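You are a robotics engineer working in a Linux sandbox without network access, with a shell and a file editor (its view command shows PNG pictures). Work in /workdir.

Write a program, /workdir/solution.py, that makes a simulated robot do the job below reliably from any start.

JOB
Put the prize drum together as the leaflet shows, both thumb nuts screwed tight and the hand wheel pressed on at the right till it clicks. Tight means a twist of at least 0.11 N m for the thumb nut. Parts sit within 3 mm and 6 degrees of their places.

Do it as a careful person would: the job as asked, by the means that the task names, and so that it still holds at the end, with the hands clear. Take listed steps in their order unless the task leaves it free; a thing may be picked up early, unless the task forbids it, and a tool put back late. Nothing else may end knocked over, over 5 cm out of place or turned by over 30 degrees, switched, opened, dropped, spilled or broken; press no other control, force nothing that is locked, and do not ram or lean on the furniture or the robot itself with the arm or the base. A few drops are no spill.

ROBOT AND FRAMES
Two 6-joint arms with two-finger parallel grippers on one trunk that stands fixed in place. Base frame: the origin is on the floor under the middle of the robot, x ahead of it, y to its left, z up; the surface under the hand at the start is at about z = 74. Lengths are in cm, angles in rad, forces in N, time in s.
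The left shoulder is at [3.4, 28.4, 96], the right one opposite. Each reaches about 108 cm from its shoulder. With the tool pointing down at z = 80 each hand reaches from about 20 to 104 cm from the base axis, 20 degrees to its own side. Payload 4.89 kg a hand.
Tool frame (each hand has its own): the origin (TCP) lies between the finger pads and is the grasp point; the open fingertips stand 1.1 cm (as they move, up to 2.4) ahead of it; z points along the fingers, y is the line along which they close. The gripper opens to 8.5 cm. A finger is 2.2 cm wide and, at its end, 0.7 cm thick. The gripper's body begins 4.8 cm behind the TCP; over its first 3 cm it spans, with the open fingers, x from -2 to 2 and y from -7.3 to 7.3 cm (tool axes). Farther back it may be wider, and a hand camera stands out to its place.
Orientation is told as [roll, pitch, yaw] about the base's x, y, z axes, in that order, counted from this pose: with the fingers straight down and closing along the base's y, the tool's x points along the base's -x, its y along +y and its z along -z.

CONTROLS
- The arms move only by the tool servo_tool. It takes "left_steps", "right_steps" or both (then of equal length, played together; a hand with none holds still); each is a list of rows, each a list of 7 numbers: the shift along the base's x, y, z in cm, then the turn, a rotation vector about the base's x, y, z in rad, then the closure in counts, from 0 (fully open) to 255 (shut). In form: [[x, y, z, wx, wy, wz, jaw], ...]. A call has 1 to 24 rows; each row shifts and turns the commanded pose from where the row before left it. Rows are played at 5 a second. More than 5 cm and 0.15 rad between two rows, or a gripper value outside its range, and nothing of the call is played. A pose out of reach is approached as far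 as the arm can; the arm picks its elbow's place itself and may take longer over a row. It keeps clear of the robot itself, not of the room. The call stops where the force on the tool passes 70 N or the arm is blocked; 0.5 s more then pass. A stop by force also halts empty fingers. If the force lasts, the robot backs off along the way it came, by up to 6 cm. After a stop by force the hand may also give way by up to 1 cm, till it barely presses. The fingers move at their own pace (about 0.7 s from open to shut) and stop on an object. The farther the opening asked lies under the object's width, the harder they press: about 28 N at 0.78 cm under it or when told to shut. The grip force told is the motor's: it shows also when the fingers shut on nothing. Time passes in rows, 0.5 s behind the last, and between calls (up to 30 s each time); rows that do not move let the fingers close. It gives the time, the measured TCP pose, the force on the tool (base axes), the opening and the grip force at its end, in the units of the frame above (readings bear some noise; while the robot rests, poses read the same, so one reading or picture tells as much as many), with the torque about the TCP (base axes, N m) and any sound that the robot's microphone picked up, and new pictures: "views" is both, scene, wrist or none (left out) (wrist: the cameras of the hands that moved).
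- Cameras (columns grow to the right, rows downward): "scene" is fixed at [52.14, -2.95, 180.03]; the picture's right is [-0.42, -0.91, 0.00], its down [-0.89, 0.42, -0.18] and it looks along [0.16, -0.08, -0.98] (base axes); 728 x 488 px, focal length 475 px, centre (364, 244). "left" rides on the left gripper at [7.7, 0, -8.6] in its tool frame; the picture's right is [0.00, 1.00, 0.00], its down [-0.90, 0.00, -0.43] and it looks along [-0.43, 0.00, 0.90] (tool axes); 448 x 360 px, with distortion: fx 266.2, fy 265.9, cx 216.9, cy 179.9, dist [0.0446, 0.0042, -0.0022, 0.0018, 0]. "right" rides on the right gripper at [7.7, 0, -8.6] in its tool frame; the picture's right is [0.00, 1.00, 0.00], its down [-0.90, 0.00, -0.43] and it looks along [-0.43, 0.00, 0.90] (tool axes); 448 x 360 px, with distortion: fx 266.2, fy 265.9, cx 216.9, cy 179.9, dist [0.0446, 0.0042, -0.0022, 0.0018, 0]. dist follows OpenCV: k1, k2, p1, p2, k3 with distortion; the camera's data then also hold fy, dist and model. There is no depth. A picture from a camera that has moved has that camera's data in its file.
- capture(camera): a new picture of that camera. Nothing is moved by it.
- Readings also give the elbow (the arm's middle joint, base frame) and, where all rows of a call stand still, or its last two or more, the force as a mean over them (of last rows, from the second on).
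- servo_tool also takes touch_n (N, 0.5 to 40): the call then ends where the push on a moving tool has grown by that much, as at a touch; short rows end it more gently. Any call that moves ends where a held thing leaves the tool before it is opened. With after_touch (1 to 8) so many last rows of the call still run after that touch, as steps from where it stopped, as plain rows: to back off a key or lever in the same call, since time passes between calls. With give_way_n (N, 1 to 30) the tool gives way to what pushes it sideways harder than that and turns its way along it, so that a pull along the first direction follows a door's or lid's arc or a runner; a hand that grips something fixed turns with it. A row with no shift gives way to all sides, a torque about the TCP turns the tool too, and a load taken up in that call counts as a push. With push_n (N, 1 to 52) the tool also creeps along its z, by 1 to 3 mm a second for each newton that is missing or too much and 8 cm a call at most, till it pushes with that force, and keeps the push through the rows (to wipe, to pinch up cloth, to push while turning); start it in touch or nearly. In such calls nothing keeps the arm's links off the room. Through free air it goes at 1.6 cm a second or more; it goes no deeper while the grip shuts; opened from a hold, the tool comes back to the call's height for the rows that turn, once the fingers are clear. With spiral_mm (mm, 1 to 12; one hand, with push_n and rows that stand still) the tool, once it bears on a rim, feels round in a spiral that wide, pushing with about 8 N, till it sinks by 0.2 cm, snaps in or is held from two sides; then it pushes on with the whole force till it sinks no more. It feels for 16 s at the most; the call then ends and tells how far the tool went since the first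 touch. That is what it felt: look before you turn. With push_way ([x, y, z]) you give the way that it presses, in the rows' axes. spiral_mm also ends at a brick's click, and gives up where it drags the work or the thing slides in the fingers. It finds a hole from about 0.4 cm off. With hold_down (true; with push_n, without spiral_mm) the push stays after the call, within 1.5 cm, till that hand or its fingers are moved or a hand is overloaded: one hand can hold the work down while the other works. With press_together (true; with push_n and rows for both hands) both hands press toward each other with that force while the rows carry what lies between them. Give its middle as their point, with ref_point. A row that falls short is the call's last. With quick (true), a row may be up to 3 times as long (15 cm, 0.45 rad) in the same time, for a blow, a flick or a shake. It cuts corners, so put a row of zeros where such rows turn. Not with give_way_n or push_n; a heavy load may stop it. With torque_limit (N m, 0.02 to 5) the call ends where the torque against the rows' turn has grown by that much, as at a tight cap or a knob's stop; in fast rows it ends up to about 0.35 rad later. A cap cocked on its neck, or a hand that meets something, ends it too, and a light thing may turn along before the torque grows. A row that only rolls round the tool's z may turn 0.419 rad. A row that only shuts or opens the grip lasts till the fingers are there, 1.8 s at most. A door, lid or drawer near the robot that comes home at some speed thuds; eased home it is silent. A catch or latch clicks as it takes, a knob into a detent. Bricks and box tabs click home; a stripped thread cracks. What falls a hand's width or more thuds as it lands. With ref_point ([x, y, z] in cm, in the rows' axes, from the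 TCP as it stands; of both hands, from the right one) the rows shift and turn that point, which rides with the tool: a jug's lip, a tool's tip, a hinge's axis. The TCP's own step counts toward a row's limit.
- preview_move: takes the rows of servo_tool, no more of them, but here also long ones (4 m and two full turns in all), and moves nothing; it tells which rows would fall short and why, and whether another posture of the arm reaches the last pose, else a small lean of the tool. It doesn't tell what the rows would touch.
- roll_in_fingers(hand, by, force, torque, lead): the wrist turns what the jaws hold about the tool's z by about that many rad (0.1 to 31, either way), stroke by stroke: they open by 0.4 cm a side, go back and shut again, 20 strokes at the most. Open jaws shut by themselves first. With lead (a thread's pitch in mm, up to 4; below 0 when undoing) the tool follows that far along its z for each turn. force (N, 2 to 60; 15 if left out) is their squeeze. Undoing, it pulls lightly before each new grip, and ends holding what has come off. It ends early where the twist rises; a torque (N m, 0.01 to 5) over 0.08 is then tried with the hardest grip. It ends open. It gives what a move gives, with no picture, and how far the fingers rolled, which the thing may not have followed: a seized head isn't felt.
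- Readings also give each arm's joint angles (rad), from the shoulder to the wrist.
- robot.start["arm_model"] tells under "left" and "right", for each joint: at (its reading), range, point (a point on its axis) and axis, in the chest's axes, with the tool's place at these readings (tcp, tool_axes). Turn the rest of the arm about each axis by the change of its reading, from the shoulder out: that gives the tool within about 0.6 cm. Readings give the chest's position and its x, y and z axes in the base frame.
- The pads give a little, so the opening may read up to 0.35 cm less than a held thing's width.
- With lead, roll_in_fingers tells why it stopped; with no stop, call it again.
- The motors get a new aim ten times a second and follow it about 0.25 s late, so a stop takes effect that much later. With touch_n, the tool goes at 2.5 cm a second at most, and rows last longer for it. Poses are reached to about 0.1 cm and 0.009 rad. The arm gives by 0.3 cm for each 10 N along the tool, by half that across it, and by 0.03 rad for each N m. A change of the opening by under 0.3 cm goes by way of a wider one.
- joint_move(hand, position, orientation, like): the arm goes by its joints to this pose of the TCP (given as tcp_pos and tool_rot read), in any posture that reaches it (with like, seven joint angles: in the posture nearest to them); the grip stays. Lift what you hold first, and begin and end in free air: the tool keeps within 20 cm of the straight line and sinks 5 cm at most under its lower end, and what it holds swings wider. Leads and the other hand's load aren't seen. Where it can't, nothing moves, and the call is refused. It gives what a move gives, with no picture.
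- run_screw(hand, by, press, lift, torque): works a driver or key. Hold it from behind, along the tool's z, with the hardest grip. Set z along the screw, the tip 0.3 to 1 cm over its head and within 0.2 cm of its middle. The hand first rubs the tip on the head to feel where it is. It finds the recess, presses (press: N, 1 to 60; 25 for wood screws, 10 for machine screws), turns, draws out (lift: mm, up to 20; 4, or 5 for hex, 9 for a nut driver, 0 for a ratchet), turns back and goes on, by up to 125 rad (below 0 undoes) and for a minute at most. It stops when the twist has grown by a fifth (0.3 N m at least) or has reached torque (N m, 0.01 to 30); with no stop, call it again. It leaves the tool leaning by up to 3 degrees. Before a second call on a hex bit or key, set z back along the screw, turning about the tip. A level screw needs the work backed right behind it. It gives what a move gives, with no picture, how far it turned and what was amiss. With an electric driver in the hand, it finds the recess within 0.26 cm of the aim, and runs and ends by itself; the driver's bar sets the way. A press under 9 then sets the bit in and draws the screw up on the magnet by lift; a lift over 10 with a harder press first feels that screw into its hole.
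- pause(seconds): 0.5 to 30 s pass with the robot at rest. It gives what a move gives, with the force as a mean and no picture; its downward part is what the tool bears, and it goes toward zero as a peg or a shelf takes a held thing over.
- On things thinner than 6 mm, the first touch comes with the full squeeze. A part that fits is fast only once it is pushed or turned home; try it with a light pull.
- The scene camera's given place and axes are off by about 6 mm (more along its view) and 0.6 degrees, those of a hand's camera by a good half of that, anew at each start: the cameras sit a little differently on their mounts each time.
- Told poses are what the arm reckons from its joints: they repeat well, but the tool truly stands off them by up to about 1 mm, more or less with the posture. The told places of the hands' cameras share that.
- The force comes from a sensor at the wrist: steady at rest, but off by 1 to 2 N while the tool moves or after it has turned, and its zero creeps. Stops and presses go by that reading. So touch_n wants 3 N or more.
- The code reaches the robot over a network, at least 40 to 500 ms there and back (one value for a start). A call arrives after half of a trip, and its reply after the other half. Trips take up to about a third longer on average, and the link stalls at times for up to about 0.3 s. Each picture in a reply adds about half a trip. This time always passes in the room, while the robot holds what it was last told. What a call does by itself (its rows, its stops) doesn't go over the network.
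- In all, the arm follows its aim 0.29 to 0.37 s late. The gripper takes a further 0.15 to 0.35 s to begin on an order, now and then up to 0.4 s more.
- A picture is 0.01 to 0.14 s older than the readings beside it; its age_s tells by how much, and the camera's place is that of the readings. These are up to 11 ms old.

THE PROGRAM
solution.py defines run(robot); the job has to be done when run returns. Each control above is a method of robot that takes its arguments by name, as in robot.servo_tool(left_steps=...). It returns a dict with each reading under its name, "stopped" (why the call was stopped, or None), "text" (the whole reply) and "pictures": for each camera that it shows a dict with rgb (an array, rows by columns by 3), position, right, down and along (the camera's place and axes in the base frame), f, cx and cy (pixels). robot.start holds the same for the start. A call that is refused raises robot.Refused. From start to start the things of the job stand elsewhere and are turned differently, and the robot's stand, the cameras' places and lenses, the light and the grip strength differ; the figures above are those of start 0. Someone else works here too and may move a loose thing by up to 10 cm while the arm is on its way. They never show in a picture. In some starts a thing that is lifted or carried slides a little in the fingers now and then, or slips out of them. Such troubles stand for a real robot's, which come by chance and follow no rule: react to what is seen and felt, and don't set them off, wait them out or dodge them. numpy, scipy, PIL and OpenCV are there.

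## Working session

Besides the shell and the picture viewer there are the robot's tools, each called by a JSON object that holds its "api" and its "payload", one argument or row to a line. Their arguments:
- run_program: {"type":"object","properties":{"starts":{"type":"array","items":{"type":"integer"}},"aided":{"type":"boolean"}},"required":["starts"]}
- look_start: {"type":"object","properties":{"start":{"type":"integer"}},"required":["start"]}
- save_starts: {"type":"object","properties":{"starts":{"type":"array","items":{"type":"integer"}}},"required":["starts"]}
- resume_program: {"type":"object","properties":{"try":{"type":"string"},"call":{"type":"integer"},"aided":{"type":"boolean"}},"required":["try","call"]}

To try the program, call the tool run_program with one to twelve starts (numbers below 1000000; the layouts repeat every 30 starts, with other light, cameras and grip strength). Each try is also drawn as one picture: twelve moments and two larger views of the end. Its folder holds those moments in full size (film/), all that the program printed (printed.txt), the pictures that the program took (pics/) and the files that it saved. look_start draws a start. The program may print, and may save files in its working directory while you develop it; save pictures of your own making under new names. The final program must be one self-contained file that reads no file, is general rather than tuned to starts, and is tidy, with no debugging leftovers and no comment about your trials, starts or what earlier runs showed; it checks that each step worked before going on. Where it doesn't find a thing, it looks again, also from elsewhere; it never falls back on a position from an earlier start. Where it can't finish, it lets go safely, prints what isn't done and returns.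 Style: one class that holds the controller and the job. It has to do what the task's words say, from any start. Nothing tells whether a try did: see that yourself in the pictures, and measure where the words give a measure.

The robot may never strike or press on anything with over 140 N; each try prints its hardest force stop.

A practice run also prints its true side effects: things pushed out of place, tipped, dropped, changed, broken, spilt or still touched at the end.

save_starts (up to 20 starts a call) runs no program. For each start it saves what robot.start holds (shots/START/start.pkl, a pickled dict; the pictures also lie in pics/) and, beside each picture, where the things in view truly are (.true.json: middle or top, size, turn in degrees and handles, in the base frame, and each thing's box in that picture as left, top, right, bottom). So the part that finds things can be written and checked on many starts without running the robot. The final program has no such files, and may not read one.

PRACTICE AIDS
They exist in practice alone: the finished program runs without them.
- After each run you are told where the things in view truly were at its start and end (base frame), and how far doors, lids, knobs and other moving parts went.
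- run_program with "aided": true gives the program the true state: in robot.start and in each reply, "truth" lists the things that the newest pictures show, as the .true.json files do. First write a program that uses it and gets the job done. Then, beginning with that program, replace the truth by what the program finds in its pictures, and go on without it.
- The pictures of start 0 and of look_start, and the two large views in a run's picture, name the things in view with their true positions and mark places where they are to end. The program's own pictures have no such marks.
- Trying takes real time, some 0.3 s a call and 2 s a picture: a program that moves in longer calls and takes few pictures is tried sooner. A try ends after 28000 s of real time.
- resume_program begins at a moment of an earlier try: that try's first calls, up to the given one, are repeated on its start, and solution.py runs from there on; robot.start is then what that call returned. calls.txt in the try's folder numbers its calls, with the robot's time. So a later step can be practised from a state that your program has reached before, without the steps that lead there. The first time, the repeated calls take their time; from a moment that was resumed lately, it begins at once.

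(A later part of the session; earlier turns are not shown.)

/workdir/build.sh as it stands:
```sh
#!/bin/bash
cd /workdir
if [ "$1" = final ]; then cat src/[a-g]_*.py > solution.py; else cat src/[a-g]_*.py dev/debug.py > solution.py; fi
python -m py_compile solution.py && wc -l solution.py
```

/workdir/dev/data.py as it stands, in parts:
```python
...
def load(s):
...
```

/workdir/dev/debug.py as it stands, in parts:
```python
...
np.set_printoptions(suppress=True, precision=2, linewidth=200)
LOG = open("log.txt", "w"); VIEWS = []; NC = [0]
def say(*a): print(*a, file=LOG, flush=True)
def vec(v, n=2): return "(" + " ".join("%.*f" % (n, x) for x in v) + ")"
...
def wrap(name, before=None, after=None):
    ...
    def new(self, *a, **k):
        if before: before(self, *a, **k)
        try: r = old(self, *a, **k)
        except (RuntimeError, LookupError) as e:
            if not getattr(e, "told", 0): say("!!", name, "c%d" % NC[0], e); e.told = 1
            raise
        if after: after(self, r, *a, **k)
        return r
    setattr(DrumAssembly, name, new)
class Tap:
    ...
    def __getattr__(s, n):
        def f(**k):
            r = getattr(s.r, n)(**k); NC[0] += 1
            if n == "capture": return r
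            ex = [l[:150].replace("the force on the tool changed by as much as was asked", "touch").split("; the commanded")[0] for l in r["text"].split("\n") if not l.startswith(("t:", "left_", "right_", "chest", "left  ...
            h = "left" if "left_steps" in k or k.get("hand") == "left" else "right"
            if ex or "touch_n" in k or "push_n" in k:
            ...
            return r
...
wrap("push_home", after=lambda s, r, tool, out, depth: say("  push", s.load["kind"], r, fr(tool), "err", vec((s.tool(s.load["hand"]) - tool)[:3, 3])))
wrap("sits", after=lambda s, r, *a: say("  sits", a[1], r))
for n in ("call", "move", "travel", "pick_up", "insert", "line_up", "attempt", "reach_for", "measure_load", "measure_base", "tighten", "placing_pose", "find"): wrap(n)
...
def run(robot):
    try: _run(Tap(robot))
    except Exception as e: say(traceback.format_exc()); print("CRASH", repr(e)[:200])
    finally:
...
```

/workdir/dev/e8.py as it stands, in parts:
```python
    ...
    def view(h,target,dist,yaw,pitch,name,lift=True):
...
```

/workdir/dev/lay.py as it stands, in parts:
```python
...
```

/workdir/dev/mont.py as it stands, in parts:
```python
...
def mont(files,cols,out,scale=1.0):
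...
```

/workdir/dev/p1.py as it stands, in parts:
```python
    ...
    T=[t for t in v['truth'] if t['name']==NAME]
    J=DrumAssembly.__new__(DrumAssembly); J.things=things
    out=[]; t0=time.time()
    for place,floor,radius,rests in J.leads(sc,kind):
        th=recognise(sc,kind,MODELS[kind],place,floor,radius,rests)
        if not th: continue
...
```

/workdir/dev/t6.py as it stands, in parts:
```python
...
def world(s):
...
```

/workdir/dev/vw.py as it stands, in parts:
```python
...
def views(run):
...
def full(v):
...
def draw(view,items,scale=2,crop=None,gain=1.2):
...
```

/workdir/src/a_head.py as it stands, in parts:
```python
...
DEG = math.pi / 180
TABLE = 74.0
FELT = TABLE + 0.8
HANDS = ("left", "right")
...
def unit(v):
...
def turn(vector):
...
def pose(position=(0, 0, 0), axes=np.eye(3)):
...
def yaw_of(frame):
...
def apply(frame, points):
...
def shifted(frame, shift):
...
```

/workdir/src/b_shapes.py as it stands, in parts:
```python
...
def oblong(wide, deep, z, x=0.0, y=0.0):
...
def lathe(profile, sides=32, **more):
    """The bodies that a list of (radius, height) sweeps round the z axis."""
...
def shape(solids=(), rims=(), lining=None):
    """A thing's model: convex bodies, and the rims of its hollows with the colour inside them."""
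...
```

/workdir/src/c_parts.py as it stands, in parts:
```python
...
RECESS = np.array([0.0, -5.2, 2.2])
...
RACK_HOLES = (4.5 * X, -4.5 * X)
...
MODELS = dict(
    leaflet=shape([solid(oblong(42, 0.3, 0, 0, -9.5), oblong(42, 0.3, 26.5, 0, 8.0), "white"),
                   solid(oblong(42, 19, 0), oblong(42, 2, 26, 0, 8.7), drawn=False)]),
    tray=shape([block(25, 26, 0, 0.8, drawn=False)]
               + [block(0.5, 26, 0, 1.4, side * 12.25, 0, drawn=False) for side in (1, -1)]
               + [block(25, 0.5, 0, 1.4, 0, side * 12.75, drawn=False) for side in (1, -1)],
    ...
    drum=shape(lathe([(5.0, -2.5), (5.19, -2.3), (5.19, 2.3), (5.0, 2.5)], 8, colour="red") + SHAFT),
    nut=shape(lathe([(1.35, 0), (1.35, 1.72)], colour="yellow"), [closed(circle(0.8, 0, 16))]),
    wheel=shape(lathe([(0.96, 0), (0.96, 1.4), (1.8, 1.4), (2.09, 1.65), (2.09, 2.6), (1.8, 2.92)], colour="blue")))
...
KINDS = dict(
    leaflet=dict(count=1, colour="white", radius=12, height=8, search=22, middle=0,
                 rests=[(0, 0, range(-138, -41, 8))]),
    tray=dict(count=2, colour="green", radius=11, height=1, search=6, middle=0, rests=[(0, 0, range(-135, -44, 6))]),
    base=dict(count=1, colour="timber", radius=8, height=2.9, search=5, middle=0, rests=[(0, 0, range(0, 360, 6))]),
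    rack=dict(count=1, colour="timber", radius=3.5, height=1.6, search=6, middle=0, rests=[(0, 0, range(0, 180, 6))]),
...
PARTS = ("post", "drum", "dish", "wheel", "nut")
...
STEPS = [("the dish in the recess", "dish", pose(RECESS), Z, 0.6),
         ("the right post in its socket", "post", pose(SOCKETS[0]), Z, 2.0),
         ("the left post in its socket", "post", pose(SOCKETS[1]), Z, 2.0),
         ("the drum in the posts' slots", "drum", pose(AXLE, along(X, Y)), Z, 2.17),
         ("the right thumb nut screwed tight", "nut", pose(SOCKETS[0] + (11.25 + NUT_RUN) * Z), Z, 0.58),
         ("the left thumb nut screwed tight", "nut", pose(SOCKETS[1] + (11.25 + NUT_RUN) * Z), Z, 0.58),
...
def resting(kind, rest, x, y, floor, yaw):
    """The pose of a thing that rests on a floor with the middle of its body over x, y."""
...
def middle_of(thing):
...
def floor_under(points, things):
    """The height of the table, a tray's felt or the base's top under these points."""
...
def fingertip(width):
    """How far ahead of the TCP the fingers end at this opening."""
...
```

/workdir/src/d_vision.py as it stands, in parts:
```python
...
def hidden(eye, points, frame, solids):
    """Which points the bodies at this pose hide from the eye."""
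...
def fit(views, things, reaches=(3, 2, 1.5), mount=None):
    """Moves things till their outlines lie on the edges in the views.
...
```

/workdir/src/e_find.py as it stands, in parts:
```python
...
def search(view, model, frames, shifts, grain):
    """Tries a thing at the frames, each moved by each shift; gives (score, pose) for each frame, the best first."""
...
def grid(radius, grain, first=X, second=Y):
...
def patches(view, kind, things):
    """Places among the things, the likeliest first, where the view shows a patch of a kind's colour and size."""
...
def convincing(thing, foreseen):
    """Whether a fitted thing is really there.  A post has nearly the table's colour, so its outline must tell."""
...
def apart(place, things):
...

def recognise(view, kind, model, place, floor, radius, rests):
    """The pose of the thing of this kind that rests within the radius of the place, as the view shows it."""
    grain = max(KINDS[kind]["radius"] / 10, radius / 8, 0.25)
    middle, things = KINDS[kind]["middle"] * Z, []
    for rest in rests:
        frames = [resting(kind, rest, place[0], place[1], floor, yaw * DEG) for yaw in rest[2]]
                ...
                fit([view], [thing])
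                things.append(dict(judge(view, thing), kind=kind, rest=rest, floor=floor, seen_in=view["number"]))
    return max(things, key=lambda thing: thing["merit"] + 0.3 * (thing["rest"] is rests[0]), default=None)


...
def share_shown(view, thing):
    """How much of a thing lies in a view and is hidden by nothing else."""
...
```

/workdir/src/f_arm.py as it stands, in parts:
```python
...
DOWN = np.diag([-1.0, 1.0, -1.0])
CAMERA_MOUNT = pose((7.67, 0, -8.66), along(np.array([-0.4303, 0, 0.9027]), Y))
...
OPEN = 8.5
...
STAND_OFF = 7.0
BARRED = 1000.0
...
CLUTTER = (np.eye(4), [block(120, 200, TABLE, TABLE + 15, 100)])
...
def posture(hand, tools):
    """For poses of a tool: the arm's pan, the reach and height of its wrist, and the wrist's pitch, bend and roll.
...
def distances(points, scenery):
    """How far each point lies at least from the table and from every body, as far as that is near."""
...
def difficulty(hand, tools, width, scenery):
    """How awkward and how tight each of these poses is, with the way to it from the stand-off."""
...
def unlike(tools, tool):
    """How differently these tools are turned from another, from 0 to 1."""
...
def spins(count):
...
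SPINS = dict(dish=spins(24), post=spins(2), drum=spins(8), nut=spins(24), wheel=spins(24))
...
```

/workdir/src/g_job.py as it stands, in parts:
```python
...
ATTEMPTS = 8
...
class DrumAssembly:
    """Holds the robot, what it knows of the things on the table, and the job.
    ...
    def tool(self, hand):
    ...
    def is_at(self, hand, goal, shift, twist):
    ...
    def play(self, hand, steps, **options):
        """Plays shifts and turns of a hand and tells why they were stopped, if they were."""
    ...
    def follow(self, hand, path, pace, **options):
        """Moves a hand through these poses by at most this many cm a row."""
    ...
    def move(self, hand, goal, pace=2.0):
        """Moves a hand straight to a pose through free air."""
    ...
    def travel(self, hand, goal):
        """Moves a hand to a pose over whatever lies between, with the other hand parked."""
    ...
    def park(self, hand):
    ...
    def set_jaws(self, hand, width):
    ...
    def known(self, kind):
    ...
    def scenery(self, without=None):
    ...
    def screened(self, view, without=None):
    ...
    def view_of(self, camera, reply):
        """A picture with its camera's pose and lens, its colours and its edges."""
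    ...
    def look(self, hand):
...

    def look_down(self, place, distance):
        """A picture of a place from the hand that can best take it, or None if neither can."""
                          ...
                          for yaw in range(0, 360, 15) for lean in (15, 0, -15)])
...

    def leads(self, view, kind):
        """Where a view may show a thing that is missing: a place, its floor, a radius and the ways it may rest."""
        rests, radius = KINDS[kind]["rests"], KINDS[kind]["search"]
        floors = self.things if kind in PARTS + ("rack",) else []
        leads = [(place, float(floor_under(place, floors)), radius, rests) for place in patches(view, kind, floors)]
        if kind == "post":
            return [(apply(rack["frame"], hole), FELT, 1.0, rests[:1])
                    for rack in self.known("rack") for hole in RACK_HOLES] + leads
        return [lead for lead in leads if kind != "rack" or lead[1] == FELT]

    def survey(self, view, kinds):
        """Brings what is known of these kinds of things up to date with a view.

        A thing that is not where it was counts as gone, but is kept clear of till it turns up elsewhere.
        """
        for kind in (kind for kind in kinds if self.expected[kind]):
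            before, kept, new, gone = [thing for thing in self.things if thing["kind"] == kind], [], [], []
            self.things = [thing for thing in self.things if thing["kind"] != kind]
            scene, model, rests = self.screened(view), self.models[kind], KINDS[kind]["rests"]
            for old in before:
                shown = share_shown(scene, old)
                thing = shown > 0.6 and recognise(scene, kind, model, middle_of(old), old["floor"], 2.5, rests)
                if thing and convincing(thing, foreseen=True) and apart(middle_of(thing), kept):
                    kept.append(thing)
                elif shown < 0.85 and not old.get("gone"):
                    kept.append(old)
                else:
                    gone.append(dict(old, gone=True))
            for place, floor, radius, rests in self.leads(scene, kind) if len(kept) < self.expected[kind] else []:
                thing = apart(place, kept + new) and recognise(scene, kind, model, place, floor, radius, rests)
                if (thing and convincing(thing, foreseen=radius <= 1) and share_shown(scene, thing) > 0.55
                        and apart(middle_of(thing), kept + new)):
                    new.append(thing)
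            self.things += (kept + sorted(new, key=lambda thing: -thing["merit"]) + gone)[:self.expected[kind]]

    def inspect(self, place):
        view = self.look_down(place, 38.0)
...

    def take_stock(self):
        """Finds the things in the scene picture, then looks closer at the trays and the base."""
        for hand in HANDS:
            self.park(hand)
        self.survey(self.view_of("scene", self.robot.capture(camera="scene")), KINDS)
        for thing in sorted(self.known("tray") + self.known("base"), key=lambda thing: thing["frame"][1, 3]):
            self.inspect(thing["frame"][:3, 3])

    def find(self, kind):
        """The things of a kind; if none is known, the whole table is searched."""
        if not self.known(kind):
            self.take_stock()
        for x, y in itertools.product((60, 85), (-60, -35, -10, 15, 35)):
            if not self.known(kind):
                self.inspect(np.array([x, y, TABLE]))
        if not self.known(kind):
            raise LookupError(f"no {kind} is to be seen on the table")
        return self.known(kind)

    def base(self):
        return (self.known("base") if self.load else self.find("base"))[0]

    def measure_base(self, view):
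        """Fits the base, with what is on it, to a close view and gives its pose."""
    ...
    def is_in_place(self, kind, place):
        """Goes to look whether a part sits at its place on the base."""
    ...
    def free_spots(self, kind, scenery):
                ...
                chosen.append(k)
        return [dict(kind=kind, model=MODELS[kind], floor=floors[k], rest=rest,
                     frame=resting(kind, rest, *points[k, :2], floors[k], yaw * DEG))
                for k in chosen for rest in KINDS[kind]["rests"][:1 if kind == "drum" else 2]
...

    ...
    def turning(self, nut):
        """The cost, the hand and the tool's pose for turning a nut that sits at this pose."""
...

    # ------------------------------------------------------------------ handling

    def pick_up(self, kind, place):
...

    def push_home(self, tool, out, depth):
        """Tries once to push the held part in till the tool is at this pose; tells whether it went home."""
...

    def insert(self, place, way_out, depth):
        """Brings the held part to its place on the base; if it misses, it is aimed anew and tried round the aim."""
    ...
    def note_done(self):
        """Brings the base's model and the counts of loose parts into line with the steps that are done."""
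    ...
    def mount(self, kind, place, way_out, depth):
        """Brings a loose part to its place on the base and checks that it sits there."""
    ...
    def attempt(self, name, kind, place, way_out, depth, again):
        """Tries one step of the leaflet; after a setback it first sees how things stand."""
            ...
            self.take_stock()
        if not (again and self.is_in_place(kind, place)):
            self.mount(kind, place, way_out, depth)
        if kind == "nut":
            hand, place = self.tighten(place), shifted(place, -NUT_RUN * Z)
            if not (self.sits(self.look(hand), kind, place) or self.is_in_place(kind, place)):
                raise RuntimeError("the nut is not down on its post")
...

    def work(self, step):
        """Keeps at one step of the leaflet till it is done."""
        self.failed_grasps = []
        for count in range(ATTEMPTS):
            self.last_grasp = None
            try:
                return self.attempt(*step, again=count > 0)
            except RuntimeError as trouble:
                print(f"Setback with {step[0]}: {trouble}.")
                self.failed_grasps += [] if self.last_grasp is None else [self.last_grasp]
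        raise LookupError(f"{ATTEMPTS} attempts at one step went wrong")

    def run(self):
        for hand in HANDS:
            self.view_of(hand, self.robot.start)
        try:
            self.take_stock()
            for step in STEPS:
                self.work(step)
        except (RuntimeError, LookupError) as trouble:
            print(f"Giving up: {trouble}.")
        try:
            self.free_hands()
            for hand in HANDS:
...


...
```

```bash
cd /workdir; cat > dev/acc.py <<'E'
import sys; sys.path.insert(0,'/workdir/dev')
from vw import *
NAME=dict(post='drum post',nut='thumb nut',dish='catch dish',wheel='hand wheel',drum='prize drum')
MID=dict(post=6.14,nut=0.86,dish=1.125,wheel=1.46,drum=1.125)
rows={}
for run in sys.argv[1:]:
  for d in sorted(glob.glob(f'/workdir/runs/{run}*')):
    V=views(d); seen=set()
    for n,v in V.items():
        for name,th,a,scr,r in v.get('refinds',[]):
            if name=='measure_load' and v['truth']:
                k=v['load']['kind']; key=(k,v['expected'][k],tuple(v['load']['down']))
                if key in seen: continue
                seen.add(key)
                tl=v['tool']; T=[t for t in v['truth'] if t['name']==NAME[k]]
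                if not T: continue
                t=min(T,key=lambda t:np.linalg.norm(t['centre']-tl[:3,3]))
                e=lambda f:(apply(f,MID[k]*Z)-t['centre'])@tl[:3,:3]
                b=[x for x in v['refinds'] if x[0]=='measure_base']; B=[t for t in v['truth'] if t['name']=='drum base']
                be=(b[0][4]['frame'][:3,3]+1.4*Z-B[0]['centre'])@tl[:3,:3] if b and B else np.zeros(3)
                rows.setdefault(k,[]).append(np.r_[e(th['frame']),e(r['frame']),be])
                if '-q' not in sys.argv: print(d[-7:],n,v['name'][0],k,'prior',e(th['frame']),'fit',e(r['frame']),'base',be,'s%.2f'%r['support'])
for k,r in rows.items(): r=np.array(r); print(k,len(r),'median',np.median(r,0),'std',r.std(0))
E
python dev/acc.py 016 | sed 's/  */ /g' | sort -k4,4 -s; python dev/vw.py 016_start66 3 1.5
```

```text
dish 6 median [-0.01 -0. -0.01 -0.05 -0.01 0.09 -0.04 -0.01 0.06] std [0.03 0.07 0.03 0.01 0.04 0.04 0.03 0.03 0.03]
nut 14 median [-0.02 -0.02 0.09 -0.1 -0.02 0.16 0.03 0.05 0.04] std [0.04 0.04 0.04 0.05 0.03 0.06 0.05 0.05 0.03]
post 11 median [-0.06 0.03 0.07 -0.12 0.01 0.09 -0.07 0.01 0.04] std [0.1 0.05 0.19 0.05 0.04 0.05 0.04 0.05 0.03]
drum 6 median [-0.06 -0.07 -0. -0.07 -0.02 0.01 -0.09 -0.03 0.06] std [0.03 0.06 0.04 0.03 0.05 0.03 0.05 0.03 0.03]
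wheel 2 median [-0.06 -0.01 -0.05 -0.06 -0. -0.03 0.01 -0.02 -0.02] std [0. 0.03 0.07 0.01 0. 0.02 0.07 0.06 0.08]
start60 14 r dish prior [-0. 0.04 -0.02] fit [-0.03 0.03 0.06] base [-0.06 -0.01 0.09] s0.95
start62 8 r dish prior [ 0.01 -0.07 0.07] fit [-0.04 -0.05 0.17] base [-0.06 0.05 0.04] s0.95
start63 8 r dish prior [-0.01 0.11 0.04] fit [-0.05 0.05 0.13] base [-0.08 -0.01 0.11] s0.95
start64 8 l dish prior [-0.07 -0.01 -0.01] fit [-0.06 -0. 0.04] base [-0.03 -0.01 0.04] s0.97
start65 8 l dish prior [ 0.02 0.01 -0.01] fit [-0.05 -0.02 0.1 ] base [-0. -0.02 0.02] s0.96
start66 14 l dish prior [-0.01 -0.1 -0. ] fit [-0.05 -0.04 0.08] base [-0.01 0.06 0.08] s0.95
start60 24 r drum prior [-0.1 -0.11 0.02] fit [-0.08 -0.05 0.04] base [-0.03 -0.03 0.08] s0.85
start62 17 r drum prior [-0.04 -0.07 -0.03] fit [-0.01 -0.02 -0.02] base [0. 0. 0.] s0.89
start62 19 r drum prior [-0.01 0.08 0.02] fit [-0.06 0.07 0.03] base [-0.08 0.02 0.06] s0.81
start63 27 r drum prior [-0.05 -0.08 0.01] fit [-0.07 -0.01 0.04] base [-0.14 -0.05 0.03] s0.79
start64 17 r drum prior [-0.1 -0.08 -0.01] fit [-0.09 -0.1 -0. ] base [-0.1 -0.03 0.06] s0.94
start65 17 r drum prior [-0.07 -0.03 -0.09] fit [-0.08 -0.02 -0.05] base [-0.1 -0.08 0.06] s0.91
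start60 27 r nut prior [-0. -0.06 0.07] fit [-0.06 -0.06 0.11] base [-0.03 0.01 0.09] s0.83
start60 32 l nut prior [ 0. -0.03 0.05] fit [-0.06 -0.04 0.12] base [ 0.05 -0.09 0.04] s0.85
start62 22 l nut prior [ 0.01 -0.05 0.11] fit [-0.12 -0.04 0.25] base [0.04 0.07 0.02] s0.96
start62 47 l nut prior [0.08 0. 0.15] fit [-0.04 0. 0.23] base [0.07 0.11 0.03] s0.91
start62 71 r nut prior [-0.03 -0.02 0.11] fit [-0.17 -0.01 0.26] base [0.02 0.07 0.03] s1.00
start62 95 r nut prior [ 0.01 -0.02 0.04] fit [-0.06 -0.01 0.16] base [0.05 0.06 0.05] s0.96
start62 143 r nut prior [-0.03 -0.09 0.09] fit [-0.09 -0.04 0.16] base [0.03 0.04 0.01] s1.00
start62 167 l nut prior [-0.03 -0. 0.15] fit [-0.13 -0. 0.24] base [0.06 0.1 0.04] s0.98
start62 191 r nut prior [-0.05 0.01 0.16] fit [-0.11 0.03 0.25] base [0.02 0.06 0.02] s0.99
start63 30 r nut prior [-0.08 -0.06 0.08] fit [-0.22 -0.04 0.29] base [-0.06 0. 0.06] s0.99
start64 20 r nut prior [-0.11 0.03 0.02] fit [-0.16 -0.02 0.14] base [-0.13 0.02 0.06] s1.00
start64 25 l nut prior [-0.02 0.04 0.09] fit [-0.04 0.04 0.13] base [-0.07 0.08 0.05] s0.90
start65 20 l nut prior [-0.04 0.03 0.09] fit [-0.07 -0.03 0.1 ] base [0. 0.01 0.01] s0.92
start65 25 l nut prior [-0.02 -0.04 0.02] fit [-0.11 -0.03 0.12] base [ 0.03 0.04 -0.02] s0.99
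start60 17 r post prior [-0.02 -0.01 0.12] fit [-0.05 0.04 0.12] base [-0.1 0.01 0.11] s0.75
start60 20 l post prior [-0.06 -0.11 0.09] fit [-0.12 -0.12 0.09] base [-0.07 -0.09 0.04] s0.82
start62 11 r post prior [-0.02 0.05 0.05] fit [-0.06 -0. 0.05] base [-0.03 0.06 0.04] s0.80
start62 14 r post prior [-0.08 -0.04 0.11] fit [-0.1 -0. 0.15] base [-0.08 -0.02 0.07] s0.83
start63 11 r post prior [-0.08 0.02 -0. ] fit [-0.17 0.03 0.03] base [-0.08 0.04 0.04] s0.85
start63 14 r post prior [-0.11 0.05 0.07] fit [-0.15 0.04 0.12] base [-0.07 -0. 0.05] s0.86
start64 11 l post prior [-0.06 0.03 0.04] fit [-0.08 -0.02 0.05] base [-0.07 0.02 0.06] s0.86
start64 14 l post prior [0.01 0.03 0.06] fit [-0.05 0.01 0.09] base [-0.08 0.09 0.05] s0.89
start65 11 l post prior [-0.04 0.02 0.09] fit [-0.18 -0.01 0.14] base [ 0.04 0.01 -0.01] s0.88
start65 14 l post prior [-0.06 0.11 -0. ] fit [-0.12 0.03 0. ] base [ 0.02 -0.05 -0.03] s0.85
start66 17 l post prior [-0.39 0.07 0.71] fit [-0.16 0.04 0.19] base [0.01 0.04 0.04] s0.51
start64 30 l wheel prior [-0.06 0.03 0.02] fit [-0.05 -0.01 -0.01] base [-0.06 0.04 0.07] s0.91
start65 38 r wheel prior [-0.06 -0.04 -0.12] fit [-0.06 -0. -0.05] base [ 0.07 -0.08 -0.1 ] s0.97
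```

View /workdir/v/m.png

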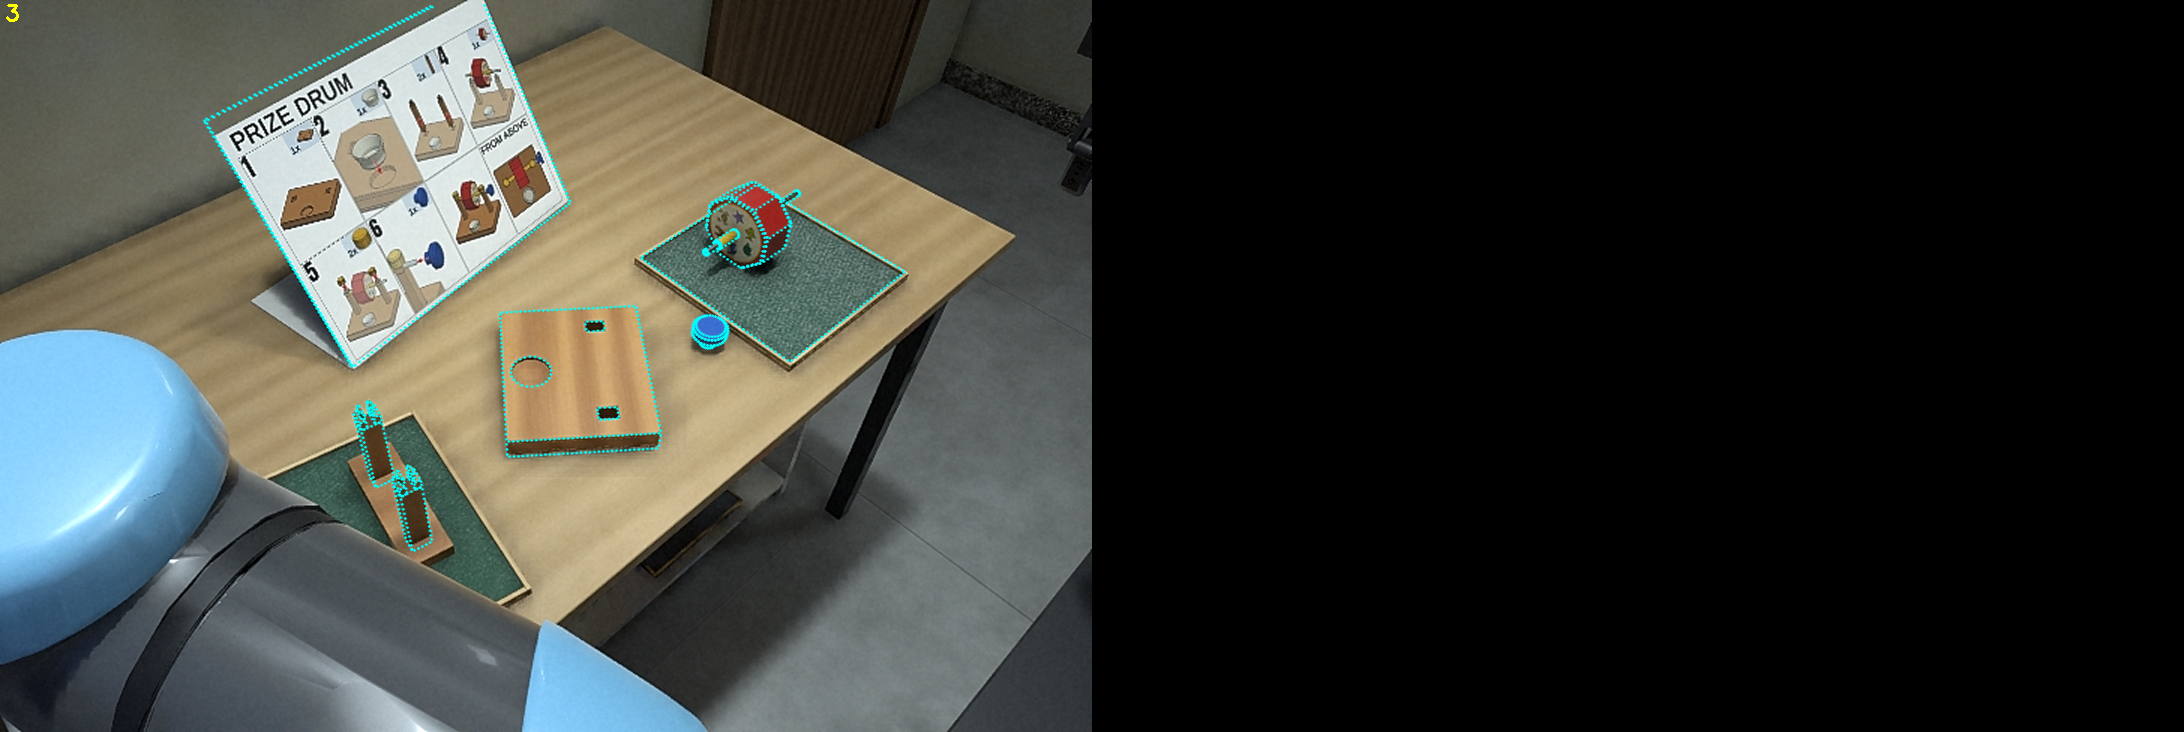

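```bash
cd /workdir; cat > dev/acc2.py <<'E'
import sys; sys.path.insert(0,'/workdir/dev')
from vw import *
NAME=dict(post='drum post',nut='thumb nut',dish='catch dish',wheel='hand wheel',drum='prize drum')
MID=dict(post=6.14,nut=0.86,dish=1.125,wheel=1.46,drum=1.125)
C=[]
for d in sorted(glob.glob(f'/workdir/runs/016*')):
    V=views(d); seen=set()
    for n,v in V.items():
        for name,th,a,scr,r in v.get('refinds',[]):
            if name=='measure_load' and v['load']['kind']=='nut':
                key=tuple(v['load']['down'])
                if key in seen: continue
                seen.add(key); tl=v['tool']
                t=min([t for t in v['truth'] if t['name']==NAME['nut']],key=lambda t:np.linalg.norm(t['centre']-tl[:3,3]))
                C.append((dict(full(v),screens=scr),th,t,r))
for R,H in((1.35,1.72),(1.335,1.72),(1.32,1.72),(1.335,1.76),(1.335,1.8),(1.35,1.8)):
    E=[]
    for v,th,t,r in C:
        x=dict(th,model=shape(lathe([(R,0),(R,H)],colour='yellow'))); fit([v],[x])
        E.append(np.r_[(apply(x['frame'],0.86*Z)-t['centre'])@v['tool'][:3,:3],x['support']])
    print(R,H,np.median(E,0),np.std(E,0))
print(C[0][2])
mont([draw(v,[(r['model'],r['frame'])],5,12) for v,th,t,r in C[:3]+C[9:12]],3,'/workdir/v/m.png',1)
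E
python dev/acc2.py
```

```text
1.35 1.72 [-0.08 -0.02  0.16  0.96] [0.03 0.03 0.05 0.05]
1.335 1.72 [-0.06 -0.02  0.11  0.96] [0.03 0.03 0.05 0.05]
1.32 1.72 [-0.02 -0.02  0.06  0.96] [0.04 0.03 0.05 0.04]
1.335 1.76 [-0.07 -0.02  0.16  0.96] [0.04 0.03 0.05 0.09]
1.335 1.8 [-0.08 -0.02  0.2   0.94] [0.04 0.03 0.05 0.1 ]
1.35 1.8 [-0.11 -0.02  0.24  0.92] [0.05 0.03 0.05 0.11]
{'name': 'thumb nut', 'centre': [79.4, -18.4, 89.5], 'size': [2.7, 2.7, 1.9], 'yaw': -34.0, 'tilt': 0, 'foot_top_z': [88.5, 90.4]}
```

View /workdir/v/m.png

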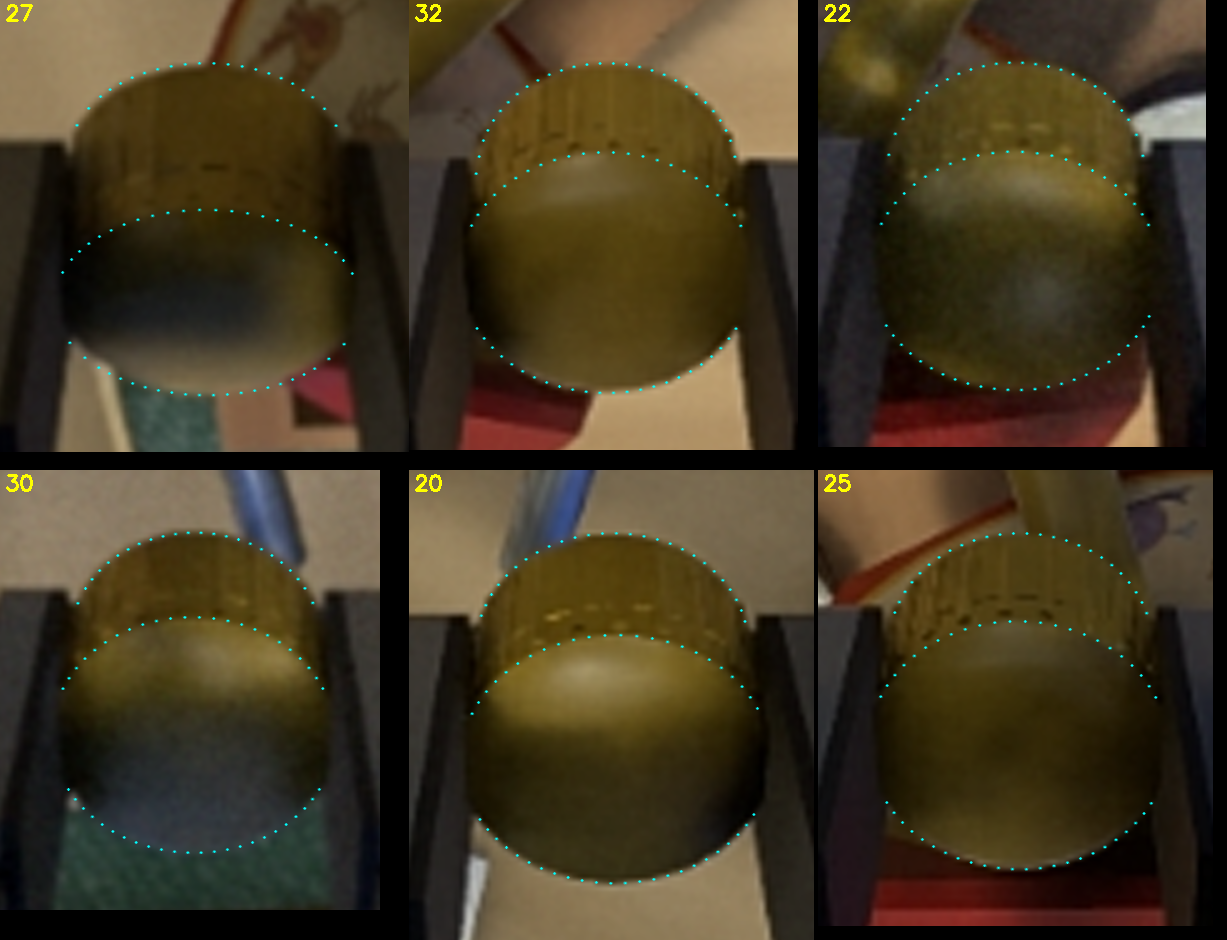

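```bash
cd /workdir; cat > dev/ed.py <<'E'
def sub(f,a,b):
    f='/workdir/'+f; s=open(f).read(); assert s.count(a)==1,(f,a,s.count(a)); open(f,'w').write(s.replace(a,b))
def redef(f,name,new):
    """replace a whole def (top level or method) by new text"""
    import re
    f='/workdir/'+f; s=open(f).read()
    m=re.search(r'^( *)def %s\('%name,s,re.M); assert m,name
    ind=len(m.group(1)); L=s[m.start():].split('\n'); k=1
    while k<len(L) and (not L[k].strip() or len(L[k])-len(L[k].lstrip())>ind): k+=1
    while not L[k-1].strip(): k-=1
    end=m.start()+len('\n'.join(L[:k]))
    open(f,'w').write(s[:m.start()]+new.strip('\n')+s[end:])
E
python - <<'E'
import sys; sys.path.insert(0,'/workdir/dev')
from ed import *
G='src/g_job.py'
sub('src/c_parts.py','[(1.35, 0), (1.35, 1.72)]','[(1.325, 0), (1.325, 1.72)]')
redef(G,'leads','''
    def leads(self, view, kind):
        """Where a view may show a thing that is missing: a place, a radius and the ways it may rest there."""
        rests, radius = KINDS[kind]["rests"], KINDS[kind]["search"]
        leads = [(place, radius, rests) for place in patches(view, kind, self.floors(kind))]
        if kind == "post":
            leads = [(apply(rack["frame"], hole), 1.0, rests[:1])
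                     for rack in self.known("rack") for hole in RACK_HOLES] + leads
        return [lead for lead in leads if kind != "rack" or floor_under(lead[0], self.things) == FELT]

    def floors(self, kind):
        """The things that one of this kind may stand on."""
        return self.known("tray") + self.known("base") if kind in PARTS + ("rack",) else []
''')
redef(G,'survey','''
    def survey(self, view, kinds):
        """Brings what is known of these kinds of things up to date with a view.

        A thing that is not where it was counts as gone, but is kept clear of till it turns up elsewhere.
        """
        for kind in (kind for kind in kinds if self.expected[kind]):
            before, kept, new, gone = [thing for thing in self.things if thing["kind"] == kind], [], [], []
            self.things = [thing for thing in self.things if thing["kind"] != kind]
            scene, model, floors = self.screened(view), self.models[kind], self.floors(kind)
            for old in before:
                shown = share_shown(scene, old)
                thing = shown > 0.6 and recognise(scene, kind, model, floors, middle_of(old), 2.5, KINDS[kind]["rests"])
                if thing and convincing(thing, foreseen=True) and apart(middle_of(thing), kept):
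                    kept.append(thing)
                elif shown < 0.85 and not old.get("gone"):
                    kept.append(old)
                else:
                    gone.append(dict(old, gone=True))
            for place, radius, rests in self.leads(scene, kind) if len(kept) < self.expected[kind] else []:
                thing = apart(place, kept + new) and recognise(scene, kind, model, floors, place, radius, rests)
                if (thing and convincing(thing, foreseen=radius <= 1) and share_shown(scene, thing) > 0.55
                        and apart(middle_of(thing), kept + new)):
                    new.append(thing)
            self.things += (kept + sorted(new, key=lambda thing: -thing["merit"]) + gone)[:self.expected[kind]]
''')
redef(G,'take_stock','''
    def take_stock(self):
        """Finds all things anew in the scene picture, then looks closer at the base and at either side of it."""
        for hand in HANDS:
            self.park(hand)
        self.things = [dict(thing, gone=thing["kind"] in PARTS) for thing in self.things]
        self.survey(self.view_of("scene", self.robot.capture(camera="scene")), KINDS)
        self.comb("base")
        for side in (-1, 0, 1):
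            place = self.base()["frame"][:3, 3] + side * 32 * Y
            trays = [tray["frame"][:3, 3] for tray in self.known("tray")]
            self.inspect(next((tray for tray in trays if np.linalg.norm(tray - place) < 16), place))

    def comb(self, kind):
        """Looks at one patch of the table after another till a thing of this kind is known."""
        places = [middle_of(thing) for thing in self.things if thing["kind"] == kind]
        places += [np.array([x, y, TABLE]) for x in (55, 85) for y in (-60, -35, -10, 15, 35)]
        while not self.known(kind):
            if not places:
                raise LookupError(f"no {kind} is to be seen on the table")
            self.inspect(places.pop(0))
''')
redef(G,'find','''
    def find(self, kind):
        """The things of a kind; if none is known, the whole table is searched."""
        if not self.known(kind):
            self.take_stock()
            self.comb(kind)
        return self.known(kind)
''')
redef(G,'base','''
    def base(self):
        return next(thing for thing in self.things if thing["kind"] == "base")
''')
redef(G,'push_home','''
    def is_caught(self, hand):
        """Whether the held nut is on its stud: raised a little, it is then kept from moving sideways."""
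        start = self.tool(hand)
        raised = shifted(start, 0.2 * Z)
        self.move(hand, raised)
        caught = self.follow(hand, [raised @ pose(1.1 * Y)], 0.08, touch_n=4)
        self.move(hand, raised, 0.2)
        if caught:
            self.follow(hand, [shifted(start, -1.2 * Z)], 0.08, touch_n=8)
        return bool(caught)

    def push_home(self, tool, out, depth):
        """Tries once to push the held part in till the tool is at this pose; tells whether it went home."""
        hand, kind = self.load["hand"], self.load["kind"]
        pace, force = (0.06, 5) if kind == "wheel" else (0.08, 12)
        self.move(hand, shifted(tool, (depth + 0.5) * out))
        self.heard, gap = [], depth + 0.3
        for _ in range(5):
            touched = self.follow(hand, [shifted(tool, -1.2 * out)], pace, touch_n=force)
            gap, before = (self.tool(hand) - tool)[:3, 3] @ out, gap
            if kind == "wheel":
                self.play(hand, np.zeros((1, 6)))
                home = any("snap" in sound for sound in self.heard)
            else:
                home = touched and gap < min(0.45 * depth, 0.35)
            if home or not touched or gap > before - 0.05:
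                break
        if home or (kind == "nut" and touched and self.is_caught(hand)):
            return True
        self.move(hand, shifted(self.tool(hand), (depth + 1.0 - gap) * out), 0.5)
        return False
''')
sub(G,'''        return [dict(kind=kind, model=MODELS[kind], floor=floors[k], rest=rest,
                     frame=resting(kind, rest, *points[k, :2], floors[k], yaw * DEG))''','''        return [dict(kind=kind, model=MODELS[kind], frame=resting(kind, rest, *points[k, :2], floors[k], yaw * DEG))''')
F='src/e_find.py'
sub(F,'''def recognise(view, kind, model, place, floor, radius, rests):''','''def recognise(view, kind, model, floors, place, radius, rests):''')
sub(F,'''    middle, things = KINDS[kind]["middle"] * Z, []
''','''    middle, floor, things = KINDS[kind]["middle"] * Z, float(floor_under(place, floors)), []
''')
sub(F,'rest=rest, floor=floor, seen_in','rest=rest, seen_in')
D='dev/debug.py'
sub(D,'''            r = getattr(s.r, n)(**k); NC[0] += 1
''','''            if NC[0] > MAXCALLS or SETBACKS[0] > MAXSET: raise KeyboardInterrupt
            r = getattr(s.r, n)(**k); NC[0] += 1
''')
sub(D,'NC = [0]\n','NC = [0]; SETBACKS = [0]; MAXCALLS = 700; MAXSET = 4\n')
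sub(D,'''            raise
        if after''','''            SETBACKS[0] += name == "attempt"
            raise
        if after''')
sub(D,'''    except Exception as e: say(traceback''','''    except KeyboardInterrupt: print("CUT OFF by the dev hook")
    except Exception as e: say(traceback''')
sub(D,'''wrap("sits",''','''wrap("is_caught", after=lambda s, r, *a: say("  caught", r))
wrap("sits",''')
sub('dev/p1.py','''    J=DrumAssembly.__new__(DrumAssembly); J.things=things''','''    J=DrumAssembly.__new__(DrumAssembly); J.things=things''')
sub('dev/p1.py','for place,floor,radius,rests in','for place,radius,rests in')
sub('dev/p1.py','MODELS[kind],place,floor,radius','MODELS[kind],J.floors(kind),place,radius')
E
./build.sh; grep -n "!! \|^view\|things" runs/016_start63/log.txt | sed -n '/view 34/,$p' | cut -c1-260 | head -12
```

```text
1437 solution.py
168:view 34 scene c335 t660  
169:   things leaflet(97.6 -10.1 73.9) r0 y-78 m1.20 s0.58; tray(64.5 18.8 74.1) r0 y-90 m1.92 s1.00; tray(66.4 -43.3 74.0) r0 y-81 m1.92 s1.00; base(68.5 -15.0 74.0) r0 y101 m0.95 s0.73; rack(66.5 13.3 74.8) r0 y-0 m1.47 s0.98; wheel(50.6 -32.5 76.1) r0 y-0 m
170:view 35 right c340 t671 (68.51 -43.88 101.64)z(-0.25 0.07 -0.97)y165 
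171:   things tray(67.2 -44.3 73.9) r0 y-81 m1.87 s1.00 | missing []
172:view 36 right c345 t680 (70.71 -15.64 101.62)z(-0.25 0.07 -0.97)y166 
174:   things rack(67.1 12.0 74.8) r0 y-0 m1.35 s1.00; wheel(51.5 -33.6 76.1) r0 y0 m1.44 s0.77; nut(81.1 9.1 74.9) r0 y-0 m1.46 s0.94; nut(65.6 -7.8 77.7) r0 y-0 m0.96 s0.49 | missing ['base']
175:view 37 left c354 t700 (66.71 18.23 101.54)z(-0.25 0.07 -0.97)y165 mount(7.34 -0.15 -9.12)0.79
177:   things tray(64.9 17.4 73.8) r0 y-90 m1.89 s1.00; rack(66.9 11.9 74.8) r0 y180 m1.22 s0.73; nut(80.9 9.0 74.9) r0 y0 m1.39 s0.92 | missing ['base']
178:view 38 scene c359 t710  
179:   things leaflet(97.4 -10.1 74.0) r0 y-79 m1.20 s0.52; tray(64.5 18.8 74.1) r0 y-90 m1.92 s1.00; tray(66.4 -43.3 74.0) r0 y-81 m1.93 s1.00; base(68.5 -15.0 74.0) r0 y101 m0.89 s0.68; rack(66.5 13.3 74.8) r0 y-0 m1.47 s1.00; wheel(50.6 -32.5 76.1) r0 y-0 m
180:view 39 right c364 t721 (68.52 -43.96 101.53)z(-0.25 0.07 -0.97)y165 
181:   things tray(67.2 -44.4 73.9) r0 y-81 m1.87 s1.00 | missing []
```

```bash
cd /workdir; cat > dev/t7.py <<'E'
import sys; sys.path.insert(0,'/workdir/dev')
from t6 import *
for s in (19,17,16,23,12):
    J=world(s); b=J.base()['frame']; print(s,'base',b[:2,3],yaw_of(b)/DEG,[ (t['kind'],t['frame'][:2,3]) for t in J.things if t['kind'] in('tray','leaflet')])
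    for st in STEPS[4:6]:
        nut=b@st[2]; tools=nut@SPINS['nut']@pose(2.7*Z,DOWN)
        print('  nut',nut[:2,3],[ (h,np.hypot(*posture(h,tools[:1])[0,1:3]).round(1)) for h in HANDS], [round(J.turning(shifted(nut,-d*X))[0],1) for d in (0,1,2,3,4,6)])
E
python dev/t7.py
```

```text
19 base [82.9 -5.4] -104.0 [('tray', array([72.6, 31. ])), ('tray', array([ 75.2, -35.8])), ('leaflet', array([112.9,  -5.4]))]
  nut [ 84.17 -12.72] [('left', np.float64(86.2)), ('right', np.float64(74.4))] [np.float64(1.7), np.float64(1.6), np.float64(1.6), np.float64(1.5), np.float64(1.5), np.float64(1.4)]
  nut [87.46  0.47] [('left', np.float64(82.3)), ('right', np.float64(82.7))] [np.float64(3001.6), np.float64(3001.6), np.float64(3001.6), np.float64(3001.5), np.float64(8.2), np.float64(4.8)]
17 base [77.7 -5.6] -25.0 [('tray', array([70.4, 23.4])), ('tray', array([ 68.8, -38. ])), ('leaflet', array([107.7,  -5.6]))]
  nut [85.13 -5.75] [('left', np.float64(83.3)), ('right', np.float64(78.0))] [np.float64(6.3), np.float64(4.7), np.float64(3.5), np.float64(2.7), np.float64(2.4), np.float64(2.3)]
  nut [72.8  -0.01] [('left', np.float64(70.0)), ('right', np.float64(70.0))] [np.float64(2.2), np.float64(2.2), np.float64(2.1), np.float64(2.1), np.float64(2.1), np.float64(2.0)]
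16 base [74.8 -5.1] 17.0 [('tray', array([71.8, 24.5])), ('tray', array([ 74.2, -41.2])), ('leaflet', array([104.8,  -5.1]))]
  nut [80.43 -0.24] [('left', np.float64(76.5)), ('right', np.float64(76.3))] [np.float64(3.4), np.float64(2.6), np.float64(2.1), np.float64(2.0), np.float64(2.0), np.float64(1.9)]
  nut [67.42 -4.22] [('left', np.float64(68.0)), ('right', np.float64(63.3))] [np.float64(1.7), np.float64(1.6), np.float64(1.6), np.float64(1.6), np.float64(1.6), np.float64(1.5)]
23 base [ 82.1 -17.9] -84.0 [('tray', array([73.7, 11.2])), ('tray', array([ 75.2, -45.7])), ('leaflet', array([112.1, -17.9]))]
  nut [ 85.79 -24.35] [('left', np.float64(94.5)), ('right', np.float64(72.7))] [np.float64(2.3), np.float64(2.3), np.float64(2.3), np.float64(2.2), np.float64(2.2), np.float64(2.1)]
  nut [ 84.37 -10.82] [('left', np.float64(85.4)), ('right', np.float64(75.3))] [np.float64(2.8), np.float64(2.4), np.float64(2.3), np.float64(2.3), np.float64(2.2), np.float64(2.1)]
12 base [ 73.3 -13. ] -73.0 [('tray', array([73.4, 18.2])), ('tray', array([ 74.6, -43.2])), ('leaflet', array([103.3, -13. ]))]
  nut [ 78.16 -18.63] [('left', np.float64(85.1)), ('right', np.float64(67.0))] [np.float64(2.1), np.float64(2.0), np.float64(2.0), np.float64(1.9), np.float64(1.9), np.float64(1.8)]
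  nut [74.18 -5.62] [('left', np.float64(74.1)), ('right', np.float64(68.4))] [np.float64(2.0), np.float64(2.0), np.float64(2.0), np.float64(1.9), np.float64(1.9), np.float64(1.9)]
```

```bash
cd /workdir; python - <<'E'
import sys; sys.path.insert(0,'/workdir/dev')
from ed import *
G='src/g_job.py'
redef(G,'look_down','''
    def easiest(self, tools, width, scenery, extra=0.0):
        """Of these poses for an empty hand, the one that is best reached: its cost, the hand and the pose."""
        costs = np.array([difficulty(hand, tools, width, scenery) + extra + 0.1 * unlike(tools, self.tool(hand))
                          + 0.01 * np.linalg.norm(tools[:, :3, 3] - self.tool(hand)[:3, 3], axis=1) for hand in HANDS])
        k, best = np.unravel_index(costs.argmin(), costs.shape)
        return costs.min(), HANDS[k], tools[best]

    def look_down(self, place, distance):
        """A picture of a place from the hand that can best take it, or None if neither can."""
        tools = np.array([pose(place, turn(Z * yaw * DEG) @ turn(Y * lean * DEG) @ DOWN)
                          @ pose(distance * unit(np.array([0.33, 0, -0.94])) - CAMERA_MOUNT[:3, 3])
                          for yaw in range(0, 360, 15) for lean in (15, 0, -15)])
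        blocked = sum(hidden(place, (tools @ CAMERA_MOUNT)[:, :3, 3], *body) for body in self.scenery())
        cost, hand, tool = self.easiest(tools, OPEN, self.scenery() + [CLUTTER], np.tile([0, 0.2, 1], 24) + 3 * blocked)
        if cost >= BARRED:
            return None
        self.travel(hand, tool)
        return self.look(hand)
''')
sub(G,'''    # ------------------------------------------------------------------ handling
''','''    def haul(self):
        """The shortest clear shift of the base, if it needs one, after which a hand can turn either nut."""
        base = self.base()
        rim = apply(base["frame"], np.linspace(oblong(20, 17, 1), np.roll(oblong(20, 17, 1), 1, 0), 30).reshape(-1, 3))
        for shift in sorted(grid(12, 1), key=np.linalg.norm):
            margin = 1.5 if shift.any() else 0.3
            if shift.any() and (shift[0] >= 0 or distances(rim + shift, self.scenery(base)).min() < 0.9):
                continue
            if all(self.turning(shifted(base["frame"], shift + margin * X) @ place)[0] < BARRED
                   for _, kind, place, *_ in STEPS if kind == "nut"):
                return shift
        raise RuntimeError("the base cannot be brought within reach")

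    # ------------------------------------------------------------------ handling

    def draw_base_near(self):
        """Draws the bare base toward the robot, with the fingertips in its recess, till all of it is within reach."""
        for _ in range(4):
            shift = self.haul()
            if not shift.any():
                return
            floor = self.base()["frame"] @ pose(RECESS)
            tools = floor @ spins(24) @ pose((fingertip(0) + 0.15) * Z, DOWN)
            cost, hand, tool = self.easiest(tools, 0, self.scenery(self.base()))
            if cost >= BARRED:
                raise RuntimeError("no hand reaches the base's recess")
            self.travel(hand, shifted(tool, STAND_OFF * Z))
            self.set_jaws(hand, 0)
            self.follow(hand, [shifted(tool, -Z)], 0.3, touch_n=4)
            if not self.is_at(hand, tool, 0.4, 0.1):
                raise RuntimeError("the fingertips missed the base's recess")
            tool = shifted(self.tool(hand), 0.1 * Z + shift + 1.25 * unit(shift))
            self.follow(hand, [shifted(self.tool(hand), 0.1 * Z), tool], 0.3, touch_n=20)
            self.move(hand, shifted(self.tool(hand), STAND_OFF * Z - 0.5 * unit(shift)))
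            self.set_jaws(hand, OPEN)
            self.base()["frame"] = shifted(self.base()["frame"], shift)
            self.inspect(self.base()["frame"][:3, 3])
        raise RuntimeError("the base does not come within reach")
''')
sub(G,'''        if not (again and self.is_in_place(kind, place)):
            self.mount(kind, place, way_out, depth)
''','''        if not (again and self.is_in_place(kind, place)):
            if not self.done:
                self.draw_base_near()
            self.mount(kind, place, way_out, depth)
''')
redef(G,'work','''
    def work(self, step):
        """Keeps at one step of the leaflet till it is done."""
        self.failed_grasps = []
        for count in range(ATTEMPTS):
            self.last_grasp = None
            try:
                return self.attempt(*step, again=count > 0)
            except RuntimeError as trouble:
                print(f"Setback with {step[0]}: {trouble}.")
                self.failed_grasps += [] if self.last_grasp is None else [self.last_grasp]
        raise LookupError(f"{ATTEMPTS} attempts at one step went wrong")

    def recheck(self, step):
        """Looks again at a part that only lies in its place, and puts it back if it has left it."""
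        name, kind, place = step[:3]
        del self.done[name]
        self.note_done()
        if self.is_in_place(kind, place):
            self.done[name] = kind, place
        else:
            self.work(step)
''')
sub(G,'''                self.work(step)
        except''','''                self.work(step)
            self.recheck(STEPS[0])
        except''')
E
./build.sh; cat > dev/t7.py <<'E'
import sys; sys.path.insert(0,'/workdir/dev')
from t6 import *
for s in range(30):
    J=world(s); t0=time.time(); h=J.haul()
    if h.any(): print(s,h,time.time()-t0)
E
python dev/t7.py
```

```text
1492 solution.py
19 [-4.  3.  0.] 1.4591939449310303
```

```bash
cd /workdir; sed -i 's/margin = 1.5 if shift.any() else 0.3/margin = 0.7 if shift.any() else 0.2/' src/g_job.py; ./build.sh; python dev/t7.py
```

```text
1492 solution.py
19 [-4.  1.  0.] 1.096240758895874
```

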